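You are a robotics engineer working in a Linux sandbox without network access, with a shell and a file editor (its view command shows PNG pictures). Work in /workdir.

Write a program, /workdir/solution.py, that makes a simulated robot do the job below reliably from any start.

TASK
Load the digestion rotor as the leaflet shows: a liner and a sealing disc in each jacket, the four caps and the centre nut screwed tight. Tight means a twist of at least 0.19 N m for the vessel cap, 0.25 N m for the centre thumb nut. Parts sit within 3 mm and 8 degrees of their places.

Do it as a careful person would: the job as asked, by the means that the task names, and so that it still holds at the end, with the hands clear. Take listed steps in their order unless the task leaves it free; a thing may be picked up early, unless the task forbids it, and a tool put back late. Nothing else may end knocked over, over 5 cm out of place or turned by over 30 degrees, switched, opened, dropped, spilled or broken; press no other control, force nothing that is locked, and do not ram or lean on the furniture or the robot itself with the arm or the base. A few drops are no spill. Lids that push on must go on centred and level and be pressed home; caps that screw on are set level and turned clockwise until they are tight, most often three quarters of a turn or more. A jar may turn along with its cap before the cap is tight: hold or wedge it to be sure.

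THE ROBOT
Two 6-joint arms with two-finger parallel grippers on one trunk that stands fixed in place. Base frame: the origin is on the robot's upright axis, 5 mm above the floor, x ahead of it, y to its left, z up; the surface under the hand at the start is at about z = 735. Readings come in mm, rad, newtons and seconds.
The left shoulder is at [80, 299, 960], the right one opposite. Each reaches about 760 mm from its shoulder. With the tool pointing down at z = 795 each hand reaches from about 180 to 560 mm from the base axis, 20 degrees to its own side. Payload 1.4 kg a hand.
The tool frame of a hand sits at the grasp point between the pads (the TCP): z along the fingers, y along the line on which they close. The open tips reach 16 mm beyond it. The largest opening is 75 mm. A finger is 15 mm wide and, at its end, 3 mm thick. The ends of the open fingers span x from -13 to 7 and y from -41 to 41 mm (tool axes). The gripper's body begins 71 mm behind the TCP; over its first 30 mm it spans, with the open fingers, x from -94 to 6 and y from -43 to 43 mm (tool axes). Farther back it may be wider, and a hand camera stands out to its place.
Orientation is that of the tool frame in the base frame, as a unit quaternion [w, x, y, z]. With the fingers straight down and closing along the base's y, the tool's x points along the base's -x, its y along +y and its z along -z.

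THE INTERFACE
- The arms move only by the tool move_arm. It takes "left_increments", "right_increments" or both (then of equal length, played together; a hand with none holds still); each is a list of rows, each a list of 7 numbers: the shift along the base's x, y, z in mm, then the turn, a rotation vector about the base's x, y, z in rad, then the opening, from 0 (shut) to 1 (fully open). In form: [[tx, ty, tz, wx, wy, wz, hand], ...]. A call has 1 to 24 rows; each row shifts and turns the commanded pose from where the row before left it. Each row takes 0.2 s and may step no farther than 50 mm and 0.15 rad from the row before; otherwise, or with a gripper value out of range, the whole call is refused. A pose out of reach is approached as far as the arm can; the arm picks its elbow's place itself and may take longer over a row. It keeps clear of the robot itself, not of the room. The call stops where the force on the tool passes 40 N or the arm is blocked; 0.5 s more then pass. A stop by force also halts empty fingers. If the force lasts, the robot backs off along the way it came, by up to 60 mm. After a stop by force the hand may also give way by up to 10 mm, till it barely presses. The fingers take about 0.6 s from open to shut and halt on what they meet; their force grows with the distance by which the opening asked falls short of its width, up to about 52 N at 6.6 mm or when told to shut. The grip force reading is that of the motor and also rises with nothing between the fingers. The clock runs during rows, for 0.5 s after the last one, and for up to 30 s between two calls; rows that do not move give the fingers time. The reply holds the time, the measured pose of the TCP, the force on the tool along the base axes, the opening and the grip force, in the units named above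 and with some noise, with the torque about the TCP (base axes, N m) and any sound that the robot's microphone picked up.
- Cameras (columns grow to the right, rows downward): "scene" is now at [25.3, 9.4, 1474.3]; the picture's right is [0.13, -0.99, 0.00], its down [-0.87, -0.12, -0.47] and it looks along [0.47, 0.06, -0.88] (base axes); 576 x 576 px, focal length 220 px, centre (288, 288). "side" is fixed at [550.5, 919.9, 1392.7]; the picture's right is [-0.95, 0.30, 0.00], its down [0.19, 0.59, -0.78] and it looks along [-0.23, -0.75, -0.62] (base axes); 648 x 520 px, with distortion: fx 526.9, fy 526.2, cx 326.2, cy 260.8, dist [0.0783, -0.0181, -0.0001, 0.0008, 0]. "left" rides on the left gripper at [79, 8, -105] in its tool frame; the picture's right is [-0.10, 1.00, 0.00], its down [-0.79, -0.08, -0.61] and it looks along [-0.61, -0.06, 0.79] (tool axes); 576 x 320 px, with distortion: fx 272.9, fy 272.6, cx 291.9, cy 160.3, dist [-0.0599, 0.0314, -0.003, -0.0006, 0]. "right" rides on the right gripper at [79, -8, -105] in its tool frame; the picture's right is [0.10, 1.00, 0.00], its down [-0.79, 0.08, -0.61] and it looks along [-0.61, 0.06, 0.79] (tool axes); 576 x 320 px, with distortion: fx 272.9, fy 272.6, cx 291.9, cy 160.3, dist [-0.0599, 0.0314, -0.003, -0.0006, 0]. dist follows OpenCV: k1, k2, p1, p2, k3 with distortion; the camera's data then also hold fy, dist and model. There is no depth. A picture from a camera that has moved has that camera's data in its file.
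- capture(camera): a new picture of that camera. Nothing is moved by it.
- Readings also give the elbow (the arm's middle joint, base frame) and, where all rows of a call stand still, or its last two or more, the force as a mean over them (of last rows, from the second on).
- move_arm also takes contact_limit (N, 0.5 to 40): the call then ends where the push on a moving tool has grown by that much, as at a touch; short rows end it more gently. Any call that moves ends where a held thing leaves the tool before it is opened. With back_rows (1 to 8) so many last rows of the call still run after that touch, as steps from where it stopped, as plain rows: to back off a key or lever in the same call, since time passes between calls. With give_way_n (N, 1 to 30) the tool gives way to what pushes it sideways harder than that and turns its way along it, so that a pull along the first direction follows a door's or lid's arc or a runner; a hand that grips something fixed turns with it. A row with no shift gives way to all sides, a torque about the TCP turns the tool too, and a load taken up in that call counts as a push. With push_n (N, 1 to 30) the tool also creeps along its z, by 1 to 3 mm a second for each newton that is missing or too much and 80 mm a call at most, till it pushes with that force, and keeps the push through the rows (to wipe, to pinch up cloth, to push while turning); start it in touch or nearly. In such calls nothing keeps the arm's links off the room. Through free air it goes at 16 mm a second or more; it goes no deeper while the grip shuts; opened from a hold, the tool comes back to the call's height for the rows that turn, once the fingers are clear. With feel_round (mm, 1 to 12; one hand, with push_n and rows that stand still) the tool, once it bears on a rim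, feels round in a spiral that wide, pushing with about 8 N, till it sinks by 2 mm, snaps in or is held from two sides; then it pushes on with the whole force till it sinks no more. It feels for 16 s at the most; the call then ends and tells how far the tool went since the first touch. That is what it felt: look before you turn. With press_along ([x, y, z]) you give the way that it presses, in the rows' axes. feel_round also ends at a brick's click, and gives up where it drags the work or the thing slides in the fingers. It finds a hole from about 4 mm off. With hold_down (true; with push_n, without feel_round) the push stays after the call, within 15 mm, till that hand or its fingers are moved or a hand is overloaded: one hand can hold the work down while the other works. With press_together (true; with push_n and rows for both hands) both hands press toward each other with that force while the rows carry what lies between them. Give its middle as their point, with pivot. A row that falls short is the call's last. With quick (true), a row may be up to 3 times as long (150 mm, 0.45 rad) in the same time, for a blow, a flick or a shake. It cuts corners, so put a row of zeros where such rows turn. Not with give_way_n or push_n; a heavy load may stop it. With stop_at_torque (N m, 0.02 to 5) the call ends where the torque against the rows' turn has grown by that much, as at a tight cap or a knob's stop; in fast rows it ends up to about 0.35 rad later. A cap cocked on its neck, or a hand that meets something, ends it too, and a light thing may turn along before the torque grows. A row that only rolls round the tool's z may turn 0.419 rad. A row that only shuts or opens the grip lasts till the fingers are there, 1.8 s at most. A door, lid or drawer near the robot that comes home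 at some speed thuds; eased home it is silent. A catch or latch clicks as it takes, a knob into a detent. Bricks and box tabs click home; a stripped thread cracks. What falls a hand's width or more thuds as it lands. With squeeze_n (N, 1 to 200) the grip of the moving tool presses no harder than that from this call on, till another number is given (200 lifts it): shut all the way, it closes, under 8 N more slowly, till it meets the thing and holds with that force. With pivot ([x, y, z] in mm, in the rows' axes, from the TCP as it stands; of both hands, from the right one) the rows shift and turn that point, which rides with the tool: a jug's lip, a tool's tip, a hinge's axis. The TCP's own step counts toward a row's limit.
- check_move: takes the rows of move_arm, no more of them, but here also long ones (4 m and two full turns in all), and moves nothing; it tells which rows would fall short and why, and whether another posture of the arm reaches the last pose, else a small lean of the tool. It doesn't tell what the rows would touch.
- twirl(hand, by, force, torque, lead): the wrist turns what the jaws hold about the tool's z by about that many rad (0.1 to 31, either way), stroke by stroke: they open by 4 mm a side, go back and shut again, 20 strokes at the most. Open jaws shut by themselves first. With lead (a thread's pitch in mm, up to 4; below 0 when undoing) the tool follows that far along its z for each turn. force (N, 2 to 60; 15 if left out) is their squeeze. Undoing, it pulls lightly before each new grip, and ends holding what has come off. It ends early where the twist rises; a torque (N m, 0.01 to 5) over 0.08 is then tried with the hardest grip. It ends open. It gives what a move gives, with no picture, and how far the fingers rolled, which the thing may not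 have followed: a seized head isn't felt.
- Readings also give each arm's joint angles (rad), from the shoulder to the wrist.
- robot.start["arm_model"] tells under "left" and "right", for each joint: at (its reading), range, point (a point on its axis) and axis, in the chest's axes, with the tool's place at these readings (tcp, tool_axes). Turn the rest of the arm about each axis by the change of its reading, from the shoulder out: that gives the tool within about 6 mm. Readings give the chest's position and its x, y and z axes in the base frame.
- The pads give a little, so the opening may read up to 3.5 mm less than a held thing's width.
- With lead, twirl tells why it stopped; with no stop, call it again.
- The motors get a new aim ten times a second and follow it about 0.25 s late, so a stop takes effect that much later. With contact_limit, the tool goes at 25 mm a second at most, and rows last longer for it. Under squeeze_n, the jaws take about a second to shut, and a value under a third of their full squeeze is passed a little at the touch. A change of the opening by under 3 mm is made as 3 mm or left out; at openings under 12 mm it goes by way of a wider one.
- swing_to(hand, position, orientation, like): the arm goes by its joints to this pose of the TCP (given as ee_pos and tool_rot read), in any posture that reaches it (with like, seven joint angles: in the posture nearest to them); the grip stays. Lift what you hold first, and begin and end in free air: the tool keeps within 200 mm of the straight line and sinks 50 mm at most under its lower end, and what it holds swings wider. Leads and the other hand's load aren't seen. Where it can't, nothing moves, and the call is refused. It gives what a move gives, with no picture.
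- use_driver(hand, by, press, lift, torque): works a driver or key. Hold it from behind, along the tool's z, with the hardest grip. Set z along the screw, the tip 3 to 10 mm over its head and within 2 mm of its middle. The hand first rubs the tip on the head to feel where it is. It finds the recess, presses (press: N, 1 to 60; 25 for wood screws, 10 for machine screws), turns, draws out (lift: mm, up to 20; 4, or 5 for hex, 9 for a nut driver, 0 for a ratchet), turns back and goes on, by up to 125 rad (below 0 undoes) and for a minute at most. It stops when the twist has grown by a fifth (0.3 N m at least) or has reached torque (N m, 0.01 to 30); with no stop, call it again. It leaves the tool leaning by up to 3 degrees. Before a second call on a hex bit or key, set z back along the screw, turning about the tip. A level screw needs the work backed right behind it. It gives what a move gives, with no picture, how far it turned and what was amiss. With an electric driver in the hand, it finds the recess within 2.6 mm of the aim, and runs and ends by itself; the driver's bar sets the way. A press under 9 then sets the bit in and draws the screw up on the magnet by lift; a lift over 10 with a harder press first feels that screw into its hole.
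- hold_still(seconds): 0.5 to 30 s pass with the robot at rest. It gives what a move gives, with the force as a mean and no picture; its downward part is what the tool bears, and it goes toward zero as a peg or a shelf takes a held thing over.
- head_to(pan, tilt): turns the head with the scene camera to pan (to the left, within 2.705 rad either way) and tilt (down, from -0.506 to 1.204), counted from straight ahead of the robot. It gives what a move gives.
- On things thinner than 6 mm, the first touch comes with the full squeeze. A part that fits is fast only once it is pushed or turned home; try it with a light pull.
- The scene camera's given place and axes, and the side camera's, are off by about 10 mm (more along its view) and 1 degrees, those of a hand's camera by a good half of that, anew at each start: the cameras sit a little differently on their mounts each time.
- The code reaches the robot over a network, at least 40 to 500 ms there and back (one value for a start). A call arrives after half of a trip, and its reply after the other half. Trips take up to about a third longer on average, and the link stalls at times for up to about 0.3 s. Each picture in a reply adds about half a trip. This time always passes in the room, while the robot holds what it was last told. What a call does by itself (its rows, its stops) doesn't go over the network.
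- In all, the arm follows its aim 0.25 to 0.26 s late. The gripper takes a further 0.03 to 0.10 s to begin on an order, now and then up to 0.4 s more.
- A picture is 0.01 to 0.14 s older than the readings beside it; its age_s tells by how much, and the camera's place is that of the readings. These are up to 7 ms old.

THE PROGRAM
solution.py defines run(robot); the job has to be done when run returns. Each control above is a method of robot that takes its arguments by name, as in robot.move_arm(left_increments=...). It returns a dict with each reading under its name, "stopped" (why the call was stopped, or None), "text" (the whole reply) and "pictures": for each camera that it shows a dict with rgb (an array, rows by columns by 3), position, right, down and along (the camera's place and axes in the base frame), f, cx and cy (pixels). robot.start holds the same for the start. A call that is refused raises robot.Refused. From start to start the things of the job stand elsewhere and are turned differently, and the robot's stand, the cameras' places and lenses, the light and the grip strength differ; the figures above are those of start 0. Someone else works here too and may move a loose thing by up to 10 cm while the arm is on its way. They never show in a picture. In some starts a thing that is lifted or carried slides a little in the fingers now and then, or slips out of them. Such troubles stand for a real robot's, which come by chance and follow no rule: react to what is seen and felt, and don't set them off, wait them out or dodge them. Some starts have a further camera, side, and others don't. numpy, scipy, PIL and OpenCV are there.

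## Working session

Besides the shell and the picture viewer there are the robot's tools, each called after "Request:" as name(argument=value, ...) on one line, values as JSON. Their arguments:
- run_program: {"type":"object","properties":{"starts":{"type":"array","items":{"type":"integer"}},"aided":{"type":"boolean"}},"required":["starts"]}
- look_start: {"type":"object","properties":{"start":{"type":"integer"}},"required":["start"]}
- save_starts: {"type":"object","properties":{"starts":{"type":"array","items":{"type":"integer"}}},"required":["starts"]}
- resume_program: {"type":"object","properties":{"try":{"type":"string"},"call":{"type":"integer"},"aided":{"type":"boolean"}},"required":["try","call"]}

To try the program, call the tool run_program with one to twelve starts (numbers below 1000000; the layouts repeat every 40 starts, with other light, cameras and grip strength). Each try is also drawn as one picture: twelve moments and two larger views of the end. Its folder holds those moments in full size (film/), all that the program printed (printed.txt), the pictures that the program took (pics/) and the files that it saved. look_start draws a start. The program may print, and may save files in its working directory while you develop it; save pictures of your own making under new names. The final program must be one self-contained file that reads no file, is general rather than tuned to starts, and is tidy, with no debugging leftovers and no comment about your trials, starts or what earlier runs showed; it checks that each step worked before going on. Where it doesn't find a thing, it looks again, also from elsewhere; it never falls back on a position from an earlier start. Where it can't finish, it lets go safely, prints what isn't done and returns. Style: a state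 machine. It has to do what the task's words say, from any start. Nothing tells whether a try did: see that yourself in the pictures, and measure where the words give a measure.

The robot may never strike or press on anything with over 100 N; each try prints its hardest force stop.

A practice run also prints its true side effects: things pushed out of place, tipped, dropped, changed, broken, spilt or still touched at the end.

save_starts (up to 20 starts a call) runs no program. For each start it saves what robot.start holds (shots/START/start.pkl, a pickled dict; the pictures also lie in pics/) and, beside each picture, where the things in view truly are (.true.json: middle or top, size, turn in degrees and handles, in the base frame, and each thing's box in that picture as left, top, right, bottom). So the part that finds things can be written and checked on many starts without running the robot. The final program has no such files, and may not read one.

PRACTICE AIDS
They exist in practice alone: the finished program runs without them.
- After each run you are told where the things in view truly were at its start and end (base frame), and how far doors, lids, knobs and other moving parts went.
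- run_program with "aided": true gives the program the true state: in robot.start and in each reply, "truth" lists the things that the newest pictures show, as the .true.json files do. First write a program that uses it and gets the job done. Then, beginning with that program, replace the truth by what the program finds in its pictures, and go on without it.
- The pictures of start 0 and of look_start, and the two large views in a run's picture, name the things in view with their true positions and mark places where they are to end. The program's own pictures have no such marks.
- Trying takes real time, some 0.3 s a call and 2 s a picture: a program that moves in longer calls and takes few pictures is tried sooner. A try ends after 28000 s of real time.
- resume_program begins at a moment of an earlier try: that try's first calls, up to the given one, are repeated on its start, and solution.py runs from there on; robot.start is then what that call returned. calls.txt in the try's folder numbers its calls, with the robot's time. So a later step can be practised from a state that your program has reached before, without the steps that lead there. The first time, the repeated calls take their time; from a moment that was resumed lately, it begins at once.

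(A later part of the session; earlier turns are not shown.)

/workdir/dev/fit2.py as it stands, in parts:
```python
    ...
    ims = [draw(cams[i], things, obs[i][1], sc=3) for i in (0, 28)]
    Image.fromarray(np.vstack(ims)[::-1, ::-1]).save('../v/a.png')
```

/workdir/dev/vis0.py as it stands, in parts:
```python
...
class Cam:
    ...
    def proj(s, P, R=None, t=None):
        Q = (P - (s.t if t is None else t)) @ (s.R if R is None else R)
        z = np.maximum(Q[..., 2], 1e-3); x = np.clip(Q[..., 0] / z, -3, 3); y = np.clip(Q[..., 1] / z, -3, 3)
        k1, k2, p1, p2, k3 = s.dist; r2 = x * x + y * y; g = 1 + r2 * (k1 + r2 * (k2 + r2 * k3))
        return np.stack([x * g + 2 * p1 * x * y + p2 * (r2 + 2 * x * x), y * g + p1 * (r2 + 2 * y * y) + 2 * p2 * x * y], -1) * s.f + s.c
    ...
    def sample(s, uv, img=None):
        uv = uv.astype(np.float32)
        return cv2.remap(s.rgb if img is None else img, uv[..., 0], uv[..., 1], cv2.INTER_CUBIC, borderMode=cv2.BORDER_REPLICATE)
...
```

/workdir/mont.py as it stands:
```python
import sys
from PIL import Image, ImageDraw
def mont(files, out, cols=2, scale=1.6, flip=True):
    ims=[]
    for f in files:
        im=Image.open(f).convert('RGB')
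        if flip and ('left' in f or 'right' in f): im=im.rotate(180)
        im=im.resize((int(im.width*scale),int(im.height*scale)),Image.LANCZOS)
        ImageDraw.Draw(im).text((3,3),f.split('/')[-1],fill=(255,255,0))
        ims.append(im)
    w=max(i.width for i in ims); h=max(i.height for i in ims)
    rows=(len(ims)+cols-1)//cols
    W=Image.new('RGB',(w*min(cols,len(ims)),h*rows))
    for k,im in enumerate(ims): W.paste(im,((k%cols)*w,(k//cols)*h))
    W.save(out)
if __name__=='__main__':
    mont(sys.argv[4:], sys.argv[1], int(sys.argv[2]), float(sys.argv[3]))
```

```bash
cd /workdir; cat dev/vis0.py; cat dev/fit4.py; ls runs/007_start0 runs/007_start0/pics | head -150
```

```text
from base import *
from scipy.optimize import least_squares

class Cam:
    def __init__(s, pic, R=None, t=None):
        s.pic = pic
        s.rgb = pic['rgb'].astype(np.float32)
        s.f = np.array([pic['f'], pic.get('fy', pic['f'])]); s.c = np.array([pic['cx'], pic['cy']]) - 0.5
        s.dist = np.array(pic.get('dist', np.zeros(5)), float)
        s.R = Rot.from_matrix(np.array([pic['right'], pic['down'], pic['along']]).T).as_matrix() if R is None else R
        s.t = np.array(pic['position'], float) if t is None else t
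    def proj(s, P, R=None, t=None):
        Q = (P - (s.t if t is None else t)) @ (s.R if R is None else R)
        z = np.maximum(Q[..., 2], 1e-3); x = np.clip(Q[..., 0] / z, -3, 3); y = np.clip(Q[..., 1] / z, -3, 3)
        k1, k2, p1, p2, k3 = s.dist; r2 = x * x + y * y; g = 1 + r2 * (k1 + r2 * (k2 + r2 * k3))
        return np.stack([x * g + 2 * p1 * x * y + p2 * (r2 + 2 * x * x), y * g + p1 * (r2 + 2 * y * y) + 2 * p2 * x * y], -1) * s.f + s.c
    def rays(s, uv):
        K = np.array([[s.f[0], 0, s.c[0]], [0, s.f[1], s.c[1]], [0, 0, 1]])
        n = cv2.undistortPoints(np.asarray(uv, float).reshape(-1, 1, 2), K, s.dist).reshape(-1, 2)
        d = np.c_[n, np.ones(len(n))] @ s.R.T
        return d / np.linalg.norm(d, axis=1)[:, None]
    def sample(s, uv, img=None):
        uv = uv.astype(np.float32)
        return cv2.remap(s.rgb if img is None else img, uv[..., 0], uv[..., 1], cv2.INTER_CUBIC, borderMode=cv2.BORDER_REPLICATE)
    def inside(s, uv, m=3):
        h, w = s.rgb.shape[:2]
        return (uv[..., 0] > m) & (uv[..., 0] < w - 1 - m) & (uv[..., 1] > m) & (uv[..., 1] < h - 1 - m)

# colours: top, side, bore
COL = {'bench': [(100, 112, 122)] * 3, 'white': [(200, 205, 200), (150, 153, 150), (90, 92, 90)], 'ochre': [(170, 130, 75), (120, 85, 40), (60, 42, 15)],
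       'red': [(200, 65, 62), (130, 30, 30), (80, 30, 30)], 'blue': [(70, 100, 160), (30, 55, 100), (20, 35, 65)], 'navy': [(70, 95, 135), (38, 58, 90), (28, 42, 65)],
       'black': [(55, 57, 57), (25, 27, 27), (5, 5, 5)], 'steel': [(170, 172, 170), (120, 123, 122), (0, 0, 0)]}
MATS = list(COL); PAL = np.array([COL[m] for m in MATS], float).reshape(-1, 3)
HEXN = np.array([[math.cos(a), math.sin(a)] for a in np.arange(3) * PI / 3])

def span(o, d, r, hexa):
    if hexa:
        on = HEXN @ o[:2]; dn = d[:, :2] @ HEXN.T; dn = np.where(np.abs(dn) < 1e-9, 1e-9, dn)
        a, b = (-r - on) / dn, (r - on) / dn
        return np.minimum(a, b).max(1), np.maximum(a, b).min(1)
    A = d[:, 0] ** 2 + d[:, 1] ** 2 + 1e-12; B = d[:, :2] @ o[:2]; D = B * B - A * (o[:2] @ o[:2] - r * r)
    q = np.sqrt(np.maximum(D, 0))
    return np.where(D > 0, (-B - q) / A, np.inf), np.where(D > 0, (-B + q) / A, -np.inf)

class Solid:
    def __init__(s, mat, r, z0, z1, bore=0.0, hexa=False, at=(0, 0)):
        s.mat, s.r, s.z0, s.z1, s.bore, s.hexa, s.at = MATS.index(mat), r, z0, z1, bore, hexa, np.array([at[0], at[1], 0.0])
    def hit(s, o, d):
        o = o - s.at
        dz = np.where(np.abs(d[:, 2]) < 1e-9, 1e-9, d[:, 2]); a, b = (s.z0 - o[2]) / dz, (s.z1 - o[2]) / dz
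        za, zb = np.minimum(a, b), np.maximum(a, b)
        ra, rb = span(o, d, s.r, s.hexa)
        t = np.maximum(za, ra); face = (ra > za).astype(int)
        if s.bore:
            ba, bb = span(o, d, s.bore, s.hexa); inb = (ba < t) & (t < bb)
            t = np.where(inb, bb, t); face[inb] = 2
        return np.where((t < np.minimum(zb, rb)) & (t > 0), t, np.inf), face + 3 * s.mat
    def edges(s, o, step=None):
        P, T = [], []
        rings = [(s.r, s.z0), (s.r, s.z1)] + ([(s.bore, s.z1), (s.bore, s.z0)] if s.bore else [])
        nz = s.nz if hasattr(s, 'nz') else 8
        zs = s.z0 + (s.z1 - s.z0) * (np.arange(nz) + .5) / nz
        if s.hexa:
            a = np.repeat(np.arange(6) * PI / 3, 4); u = np.tile([-.36, -.12, .12, .36], 6)
            side = np.arange(6) * PI / 3 + PI / 6; rs = s.r / math.cos(PI / 6)
        else:
            n = 72 if s.r > 40 else 28 if s.r > 11 else 12
            a = np.arange(n) * 2 * PI / n; u = 0 * a
            v = o - s.at; w = math.acos(min(1, s.r / max(1e-6, math.hypot(v[0], v[1]))))
            side = math.atan2(v[1], v[0]) + np.array([-w, w]); rs = s.r
        rad = np.c_[np.cos(a), np.sin(a), 0 * a]; tan = np.c_[-np.sin(a), np.cos(a), 0 * a]
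        for r, z in rings:
            P.append(r * (rad + u[:, None] * tan) + [0, 0, z]); T.append(tan)
        for b in side:
            P.append(np.c_[np.full(nz, rs * math.cos(b)), np.full(nz, rs * math.sin(b)), zs]); T.append(np.tile([0, 0, 1.], (nz, 1)))
        return np.vstack(P) + s.at, np.vstack(T)

class Thing:
    def __init__(s, kind, solids, p, R=np.eye(3)):
        s.kind, s.solids, s.p, s.R = kind, solids, np.array(p, float), R
    def edges(s, eye):
        o = (eye - s.p) @ s.R; E = [k.edges(o) for k in s.solids]
        return np.vstack([e[0] for e in E]) @ s.R.T + s.p, np.vstack([e[1] for e in E]) @ s.R.T

def cast(things, eye, d):
    best = np.full(len(d), np.inf); lab = np.zeros(len(d), int)
    for th in things:
        o = (eye - th.p) @ th.R; dl = d @ th.R
        for k in th.solids:
            t, f = k.hit(o, dl); m = t < best; best[m] = t[m]; lab[m] = f[m]
    return best, lab

def find_edges(cam, things, scene, reach, mask=None):
    E = [t.edges(cam.t) for t in things]
    P = np.vstack([e[0] for e in E]); T = np.vstack([e[1] for e in E]); own = np.concatenate([np.full(len(e[0]), i) for i, e in enumerate(E)])
    uv = cam.proj(P); idx = np.flatnonzero(cam.inside(uv, 4))
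    if mask is not None: idx = idx[~mask[uv[idx, 1].round().astype(int), uv[idx, 0].round().astype(int)]]
    P, T, uv = P[idx], T[idx], uv[idx]
    tg = cam.proj(P + 0.2 * T) - uv; n = np.c_[tg[:, 1], -tg[:, 0]]; n /= np.linalg.norm(n, axis=1)[:, None] + 1e-12
    offs = np.array([-2.5, -0.4, 0.4, 2.5])
    t, lab = cast(scene, cam.t, cam.rays((uv[:, None] + offs[:, None] * n[:, None]).reshape(-1, 2)))
    t = t.reshape(-1, 4); lab = lab.reshape(-1, 4); dist = np.linalg.norm(P - cam.t, axis=1)
    want = PAL[lab[:, 2]] - PAL[lab[:, 1]]; wn = np.linalg.norm(want, axis=1)
    ok = (lab[:, 0] == lab[:, 1]) & (lab[:, 2] == lab[:, 3]) & (wn > 35) & (t[:, 1:3].min(1) > dist - 9) & (t[:, 1:3].max(1) > dist - 2)
    idx, uv, n, want, wn, lab = idx[ok], uv[ok], n[ok], want[ok], wn[ok], lab[ok]
    if not len(idx): return idx, uv, n, lab, own[idx]
    s = np.arange(-reach - 1.5, reach + 1.51, 0.5); tg = np.c_[-n[:, 1], n[:, 0]]
    prof = sum(cam.sample(uv[:, None] + s[:, None] * n[:, None] + k * tg[:, None]) for k in (-1, 0, 1)) / 3
    g = prof[:, 4:] - prof[:, :-4]; s = s[2:-2]
    along = np.einsum('nkc,nc->nk', g, want / wn[:, None]); mag = np.linalg.norm(g, axis=2)
    peak = (along[:, 1:-1] >= along[:, 2:]) & (along[:, 1:-1] > along[:, :-2]) & (along[:, 1:-1] > 0.7 * mag[:, 1:-1]) & (along[:, 1:-1] > np.maximum(8, 0.15 * wn[:, None]))
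    sc = np.where(peak, np.minimum(along[:, 1:-1], wn[:, None]) * np.exp(-0.5 * (s[1:-1] / reach) ** 2), 0)
    j = sc.argmax(1) + 1; r = np.arange(len(j)); good = sc.max(1) > 0
    a, b, c = along[r, j - 1], along[r, j], along[r, j + 1]
    off = s[j] + 0.25 * (a - c) / np.minimum(a - 2 * b + c, -1e-6)
    return idx[good], (uv + off[:, None] * n)[good], n[good], lab[good], own[idx[good]]

G0 = dict(pr=85, ph=12, sr=23, sb=19, sh=24, sx=38, qr=9.5, qh=118, tr=5, th=158, jr=18, jb=14.5, jf=17.5, jfh=14, jn=18.7, jnh=70,
          lr=14, lb=11.5, lf=17, lfh=62, dr=16.5, dh=12, dp=11, cr=24, hr=76, hh=4, ur=18, ub=5.5, nr=20, nh=20, nb=5)
def shapes(g):
    return {'rotor': [Solid('white', g['pr'], 0, g['ph'])] + [Solid('navy', g['sr'], g['ph'], g['sh'], g['sb'], True, (a * g['sx'], b * g['sx'])) for a in (1, -1) for b in (1, -1)] +
                     [Solid('white', g['qr'], g['ph'], g['qh']), Solid('steel', g['tr'], g['qh'], g['th'])],
            'jacket': [Solid('ochre', g['jf'], 0, g['jfh'], 0, True), Solid('ochre', g['jr'], g['jfh'], g['jnh'], g['jb']), Solid('ochre', g['jn'], g['jnh'], 80, g['jb'])],
            'liner': [Solid('white', g['lr'], 0, g['lfh'], g['lb']), Solid('white', g['lf'], g['lfh'], 72, g['lb'])],
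            'disc': [Solid('red', g['dp'], 0, g['dh']), Solid('red', g['dr'], g['dh'], 18)],
            'cap': [Solid('blue', g['cr'], 0, 38)],
            'shield': [Solid('ochre', g['hr'], 0, g['hh']), Solid('white', g['ur'], g['hh'], 24, g['ub'])],
            'nut': [Solid('black', g['nr'], 0, g['nh'], g['nb'])]}

def draw(cam, things, found=None, sc=3, allv=False):
    im = cv2.resize(cam.pic['rgb'], None, fx=sc, fy=sc, interpolation=cv2.INTER_CUBIC)
    P = np.vstack([t.edges(cam.t)[0] for t in things]); d = P - cam.t; L = np.linalg.norm(d, axis=1)
    t, _ = cast(things, cam.t, d / L[:, None])
    for u in cam.proj(P[t > L - 2]):
        cv2.circle(im, tuple(int(round((v + .5) * sc * 16 - 8)) for v in np.clip(u, -50, 2000)), 16, (0, 255, 0), -1, cv2.LINE_AA, 4)
    if found is not None:
        for u in found: cv2.circle(im, tuple(int(round((v + .5) * sc * 16 - 8)) for v in u), 12, (255, 0, 255), -1, cv2.LINE_AA, 4)
    return im
from vis0 import *
import pickle
np.set_printoptions(precision=2, suppress=True, linewidth=200)
def grav(q):
    a, s, e, w, b, c = q; f = s + e - FORE_BEND; pitch = s + e + w - PI
    t4 = -(0.5 * 50 + 1.0 * (74 + 60 * math.cos(b))) * math.sin(pitch)
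    t3 = t4 + (1.9 + 0.5) * FORE * math.sin(f); t2 = t3 + (2.9 + .7) * UPPER * math.sin(s)
    t5 = -1.0 * 60 * math.sin(b) * math.cos(pitch)
    return np.array([0, t2, t3, t4, t5, 0]) * 9.81e-3
GROUPS = dict(off=(6, .03), sag=(6, .004), base=(6, None), mount=(6, None), lag=(6, .005), gsign=(6, .01), lagp=(6, .3), length=(3, 1.5), gain=(6, .005))
def model(side, q, lag, P, Rm, tm):
    tq = grav(q)
    qq = q + P['off'] + P['sag'] * tq * [1, 1, 1, 4, 4, 4] + P['lag'] * np.tanh(lag / .002) + P['gsign'] * np.tanh(tq / .05) * [0, 0, 0, 1, 1, 0] + P['lagp'] * lag + P['gain'] * (q - [0, .4, 1.4, 1.1, 0, 0])
    p, R = fk(side, qq); a, s, e = qq[:3]; f = s + e - FORE_BEND
    p = p + rz(a) @ (P['length'][0] * np.array([math.sin(s), 0, math.cos(s)]) + P['length'][1] * np.array([math.sin(f), 0, math.cos(f)]) + [P['length'][2], 0, 0])
    B = rotm(P['base'][:3]); p = ARM_BASE[side] + B @ (p - ARM_BASE[side]) + P['base'][3:]; R = B @ R
    return p + R @ (tm + P['mount'][3:]), R @ rotm(P['mount'][:3]) @ Rm
def fit(side, D, use):
    Rm = Rot.from_matrix([d[1].T @ d[2] for d in D]).mean().as_matrix(); tm = np.mean([(d[3] - d[0]) @ d[1] for d in D], 0)
    sig = {k: np.full(n, s) if s else (np.array([.01] * 3 + [3] * 3) if k == 'base' else np.array([.01] * 3 + [8] * 3)) for k, (n, s) in GROUPS.items()}
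    Q = [ik(side, d[0], d[2] @ Rm.T) for d in D]
    def unpack(x):
        P = {k: 0 * s for k, s in sig.items()}; i = 0
        for k in use: P[k] = x[i:i + len(sig[k])] * sig[k]; i += len(sig[k])
        return P
    def res(x):
        P = unpack(x); out = []
        for q, d in zip(Q, D):
            t, R = model(side, q, d[6] - q, P, Rm, tm)
            v = np.array([0, 0, 200.])
            out.append(np.r_[np.degrees(rotv(d[4] @ R.T) @ rz(q[0])), (d[5] + d[4] @ v - t - R @ v) @ rz(q[0])])
        return np.array(out)
    r = least_squares(lambda x: np.r_[(res(x) / [.08, .08, .08, .3, .3, .3]).ravel(), x], np.zeros(sum(len(sig[k]) for k in use)))
    P = unpack(r.x); print(side, use, 'rms', res(r.x).std(0))
    for k in use: print('     ', k, P[k] * ([57.3] * 3 + [1] * 3 if k in ('base', 'mount') else 1 if k in ('length', 'lagp') else 57.3))
    return res(r.x)
if __name__ == '__main__':
    LOG = pickle.load(open('../runs/006_start0/log.pkl', 'rb'))
    pics = [l for l in LOG if l['tag'] == 'rotor']
    g, X, poses = pickle.load(open('ba0.pkl', 'rb'))
    for side in ('left', 'right'):
        D = []
        for l, (R, t) in zip(pics, poses):
            if l['cam'] != side: continue
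            c = Cam(l['pic']); p = np.array(l['d'][side + '_ee_pos']); Rt = quat2m(l['d'][side + '_tool_rot'])
            D.append((p, Rt, c.R, c.t, R, t, l['cq']))
        for use in (['off', 'mount'], ['off', 'mount', 'sag'], ['off', 'mount', 'sag', 'base'], ['off', 'mount', 'sag', 'gain'], ['off', 'mount', 'sag', 'gain', 'lag'], ['off', 'mount', 'sag', 'base', 'lag', 'gsign', 'gain', 'length', 'lagp']):
            r = fit(side, D, use)
        print(r.T)
runs/007_start0:
calls.txt
film
film.png
log.pkl
pics
printed.txt
solution.py

runs/007_start0/pics:
000_left.json
000_left.png
000_right.json
000_right.png
000_scene.json
000_scene.png
000_side.json
000_side.png
005_left.json
005_left.png
007_left.json
007_left.png
010_left.json
010_left.png
012_left.json
012_left.png
016_left.json
016_left.png
019_left.json
019_left.png
022_left.json
022_left.png
027_right.json
027_right.png
033_right.json
033_right.png
041_left.json
041_left.png
045_left.json
045_left.png
052_left.json
052_left.png
054_left.json
054_left.png
057_left.json
057_left.png
065_left.json
065_left.png
068_left.json
068_left.png
069_side.json
069_side.png
074_left.json
074_left.png
076_left.json
076_left.png
```

```bash
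cd /workdir; P=runs/007_start0/pics; python3 mont.py v/a.png 2 1.5 $P/005_left.png $P/007_left.png $P/010_left.png $P/012_left.png $P/016_left.png $P/019_left.png $P/022_left.png $P/027_right.png; python3 mont.py v/b.png 2 1.5 $P/033_right.png $P/041_left.png $P/045_left.png $P/052_left.png $P/054_left.png $P/057_left.png $P/065_left.png $P/068_left.png
```

```text
(no output)
```

View /workdir/v/a.png

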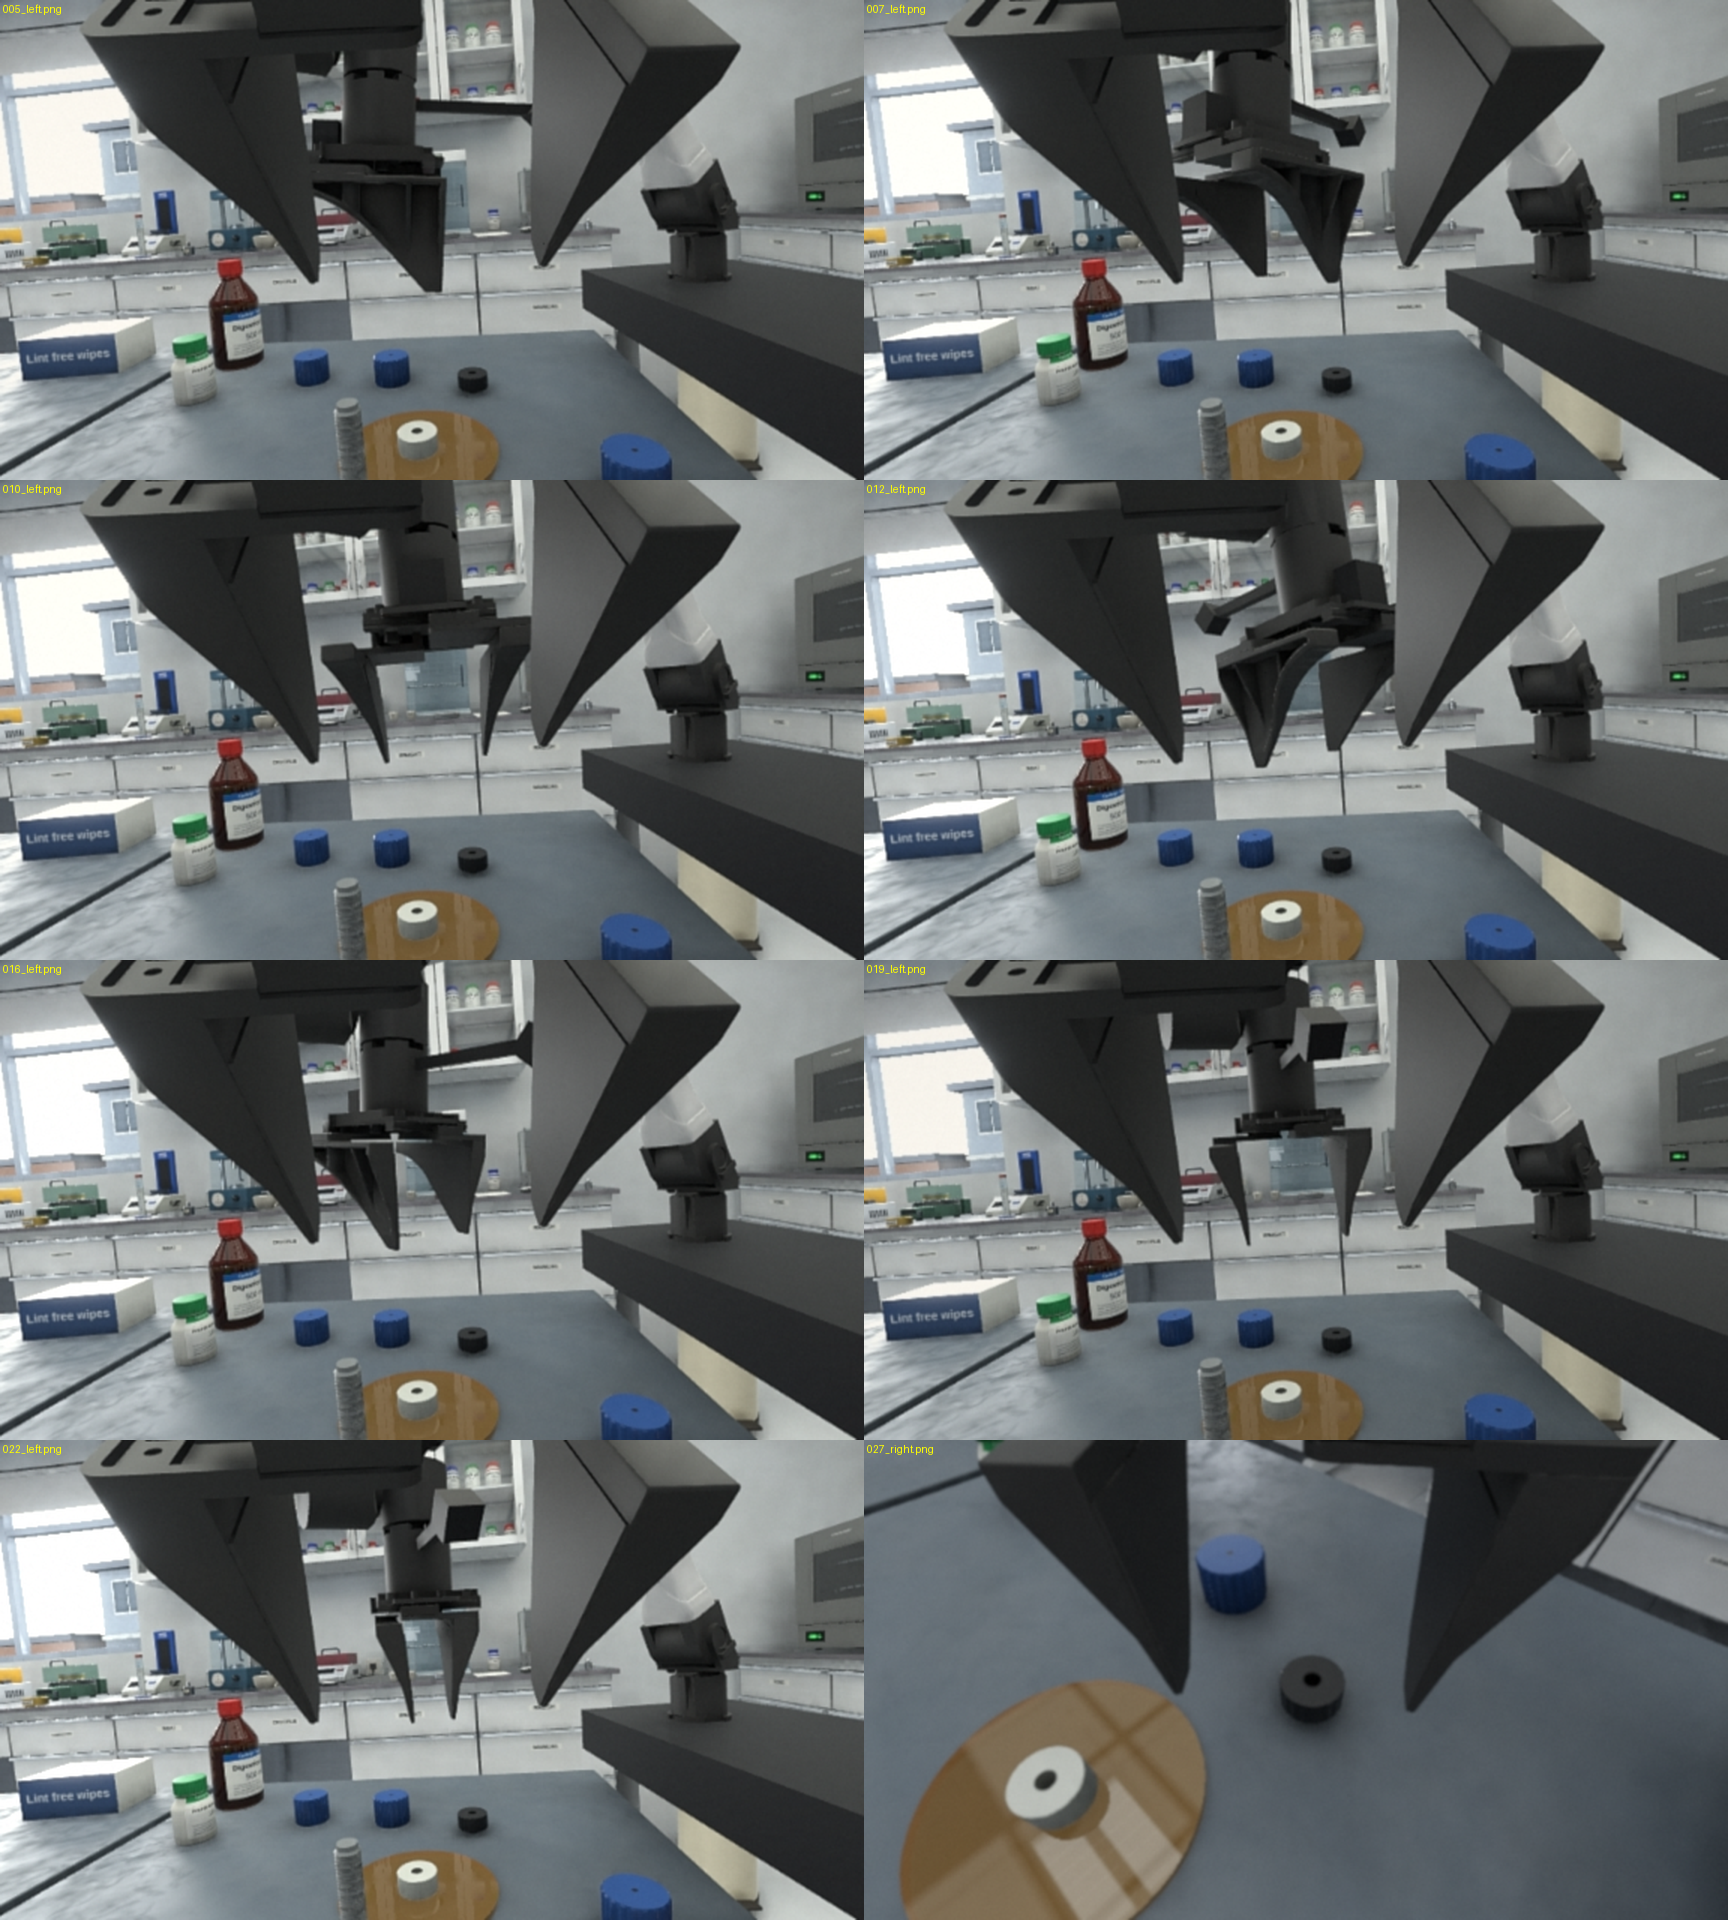

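View /workdir/v/b.png

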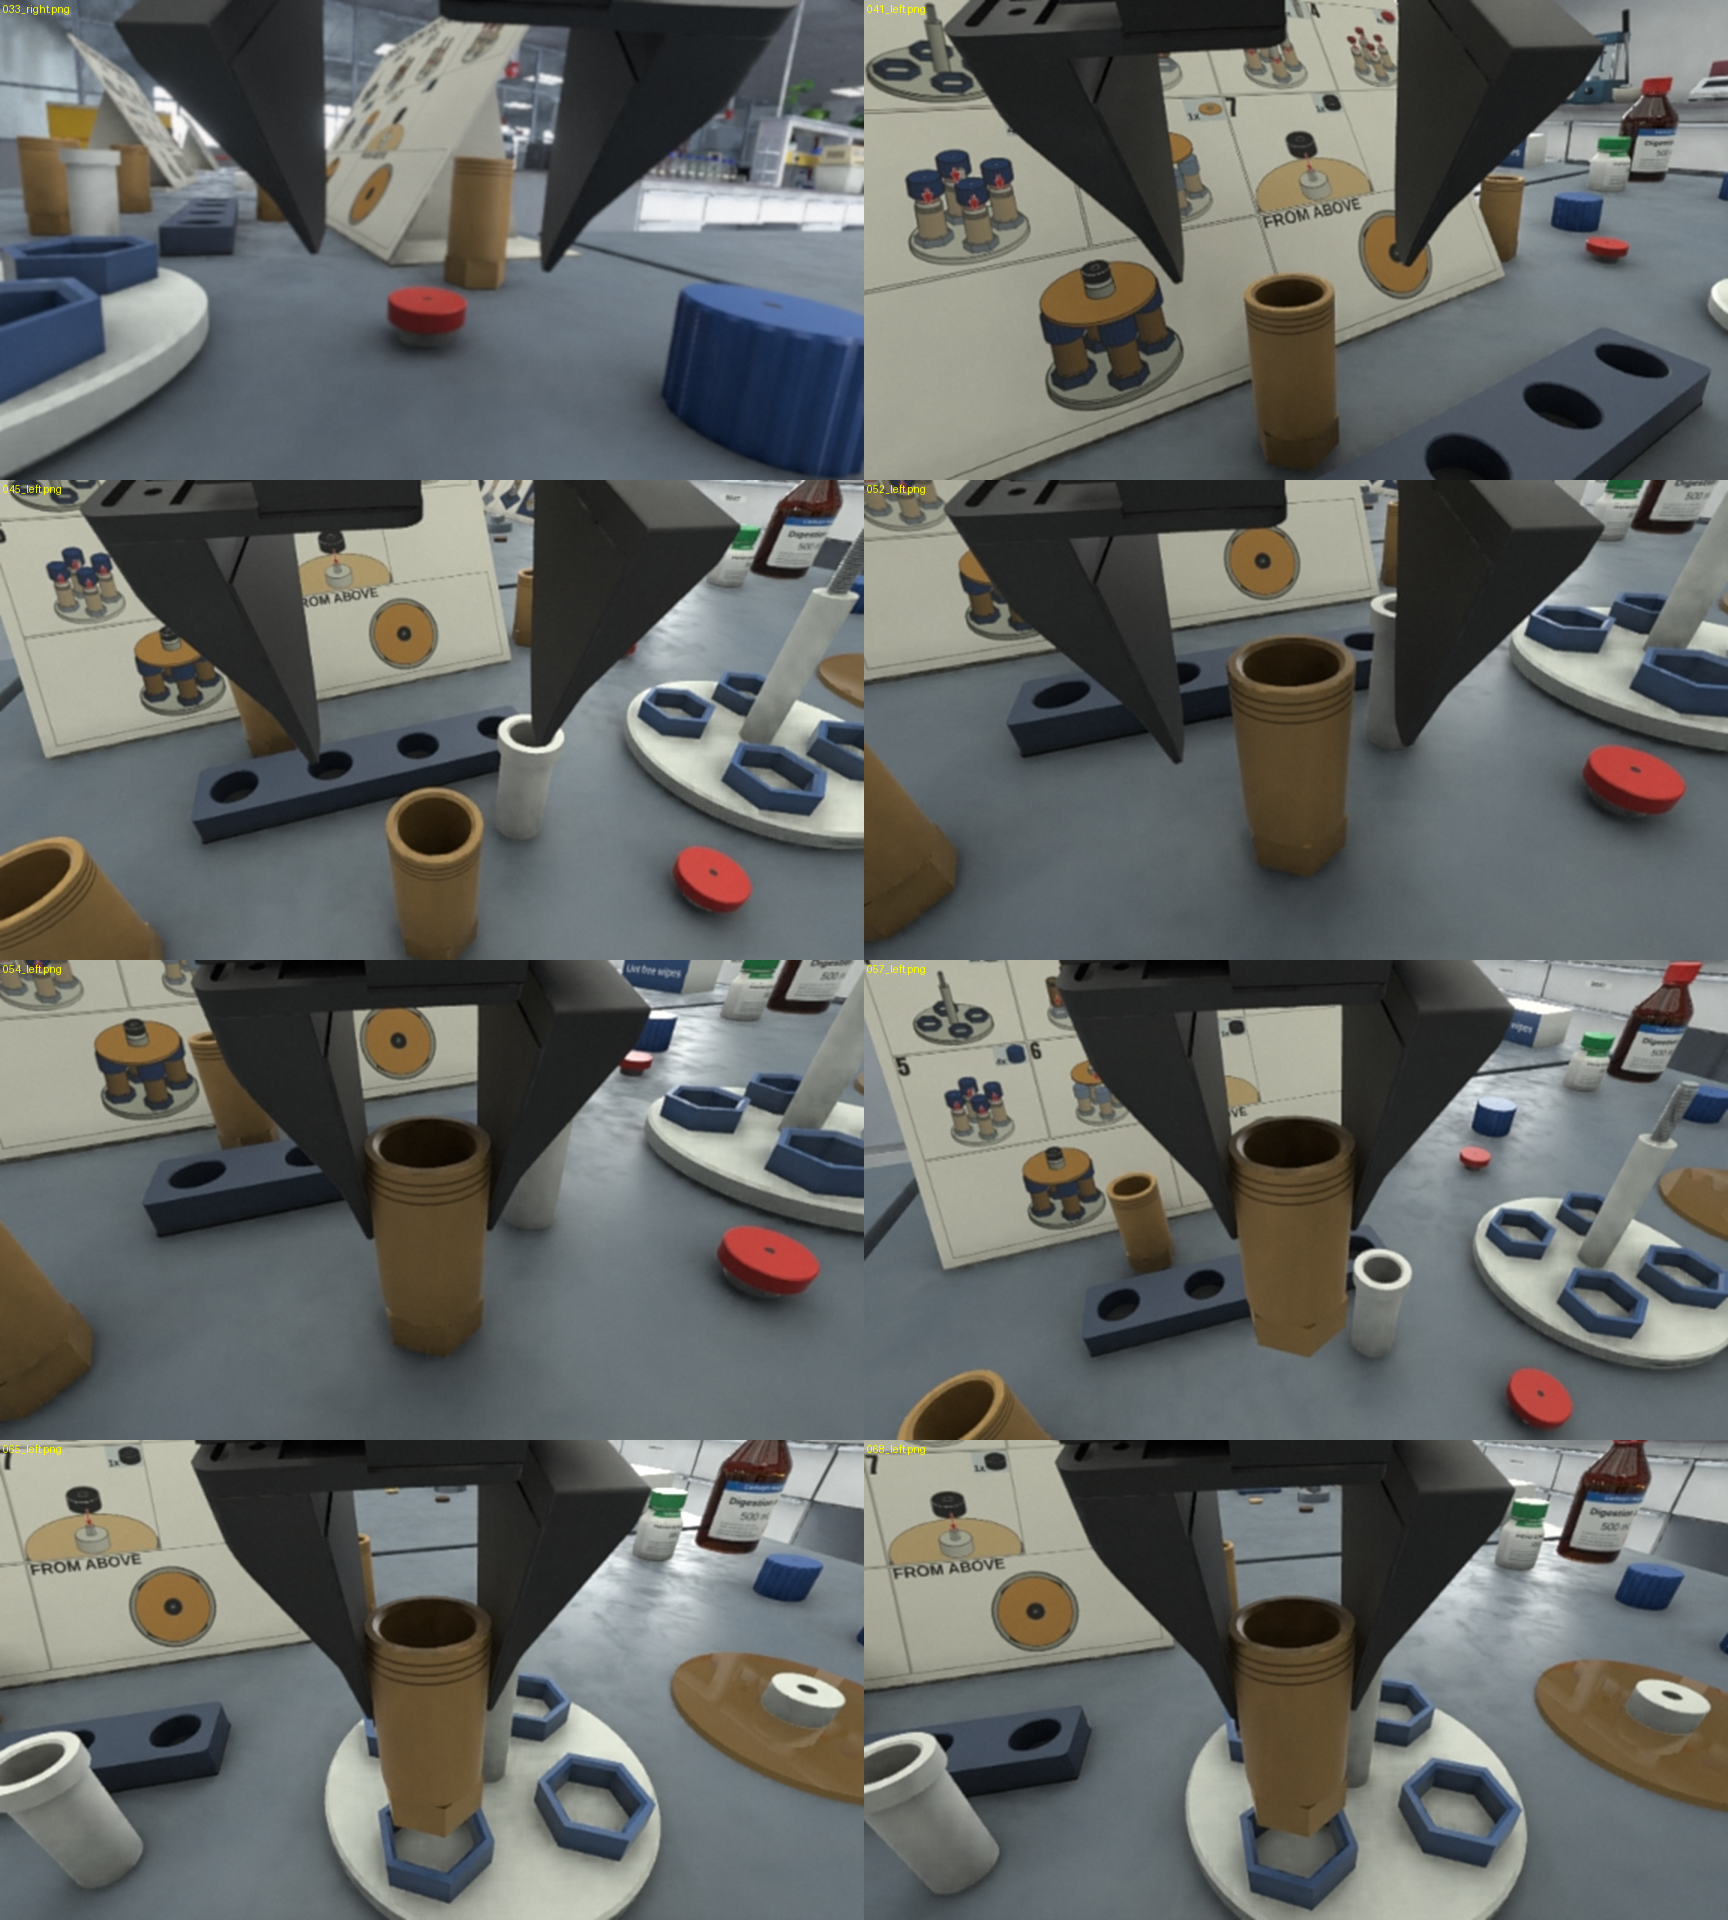

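View /workdir/runs/007_start0/pics/069_side.png

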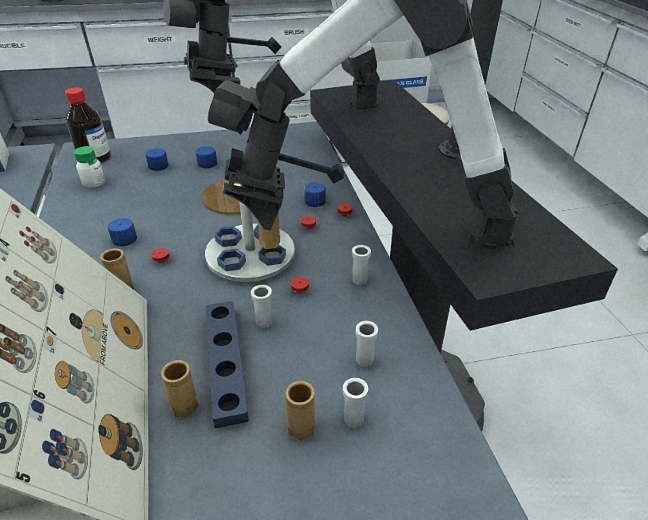

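```bash
cd /workdir/dev; cat > g1.py <<'E'
from xl import *
LOG = pickle.load(open('../runs/007_start0/log.pkl', 'rb'))
H_ = [l for l in LOG if l['tag']=='hand']
from PIL import Image
def rect(l, plane, val, out):
    t,R = l['pose']; c = Cam(l['pic'], R, t); (p, Rt), g = l['other']
    a = np.arange(-120, 120, 0.25); z = np.arange(-200, 30, 0.25)
    A, Z = np.meshgrid(a, z)
    P = np.stack([A, 0*A+val, Z], -1) if plane=='y' else np.stack([0*A+val, A, Z], -1)
    im = np.clip(c.sample(c.proj(P @ Rt.T + p)), 0, 255); im = (255*(im/255)**0.6).astype(np.uint8)
    for v in range(-120,120,10):
        x=int((v+120)*4); im[:,x] = im[:,x]*0.6+np.array([255,255,0] if v%50==0 else [0,255,0])*0.4
        if v%20==0: cv2.putText(im,str(v),(x-12,12),0,.4,(255,0,0))
    for v in range(-200,30,10):
        y=int((v+200)*4); im[y] = im[y]*0.6+np.array([255,255,0] if v%50==0 else [0,255,0])*0.4
        if v%20==0: cv2.putText(im,str(v),(0,y+4),0,.4,(255,0,0))
    print((t-p)@Rt)
    return im
ims=[rect(H_[0],'y',40,0), rect(H_[5],'x',5,0), rect(H_[2],'x',-90,0), rect(H_[6],'x',80,0)]
Image.fromarray(np.vstack([np.hstack(ims[:2]),np.hstack(ims[2:])])).save('../v/a.png')
E
python3 g1.py
```

```text
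[ -5.73 321.88 -38.42]
[315.94  38.65 -68.52]
[-327.74   -0.51   -7.41]
[315.31  40.42 -70.12]
```

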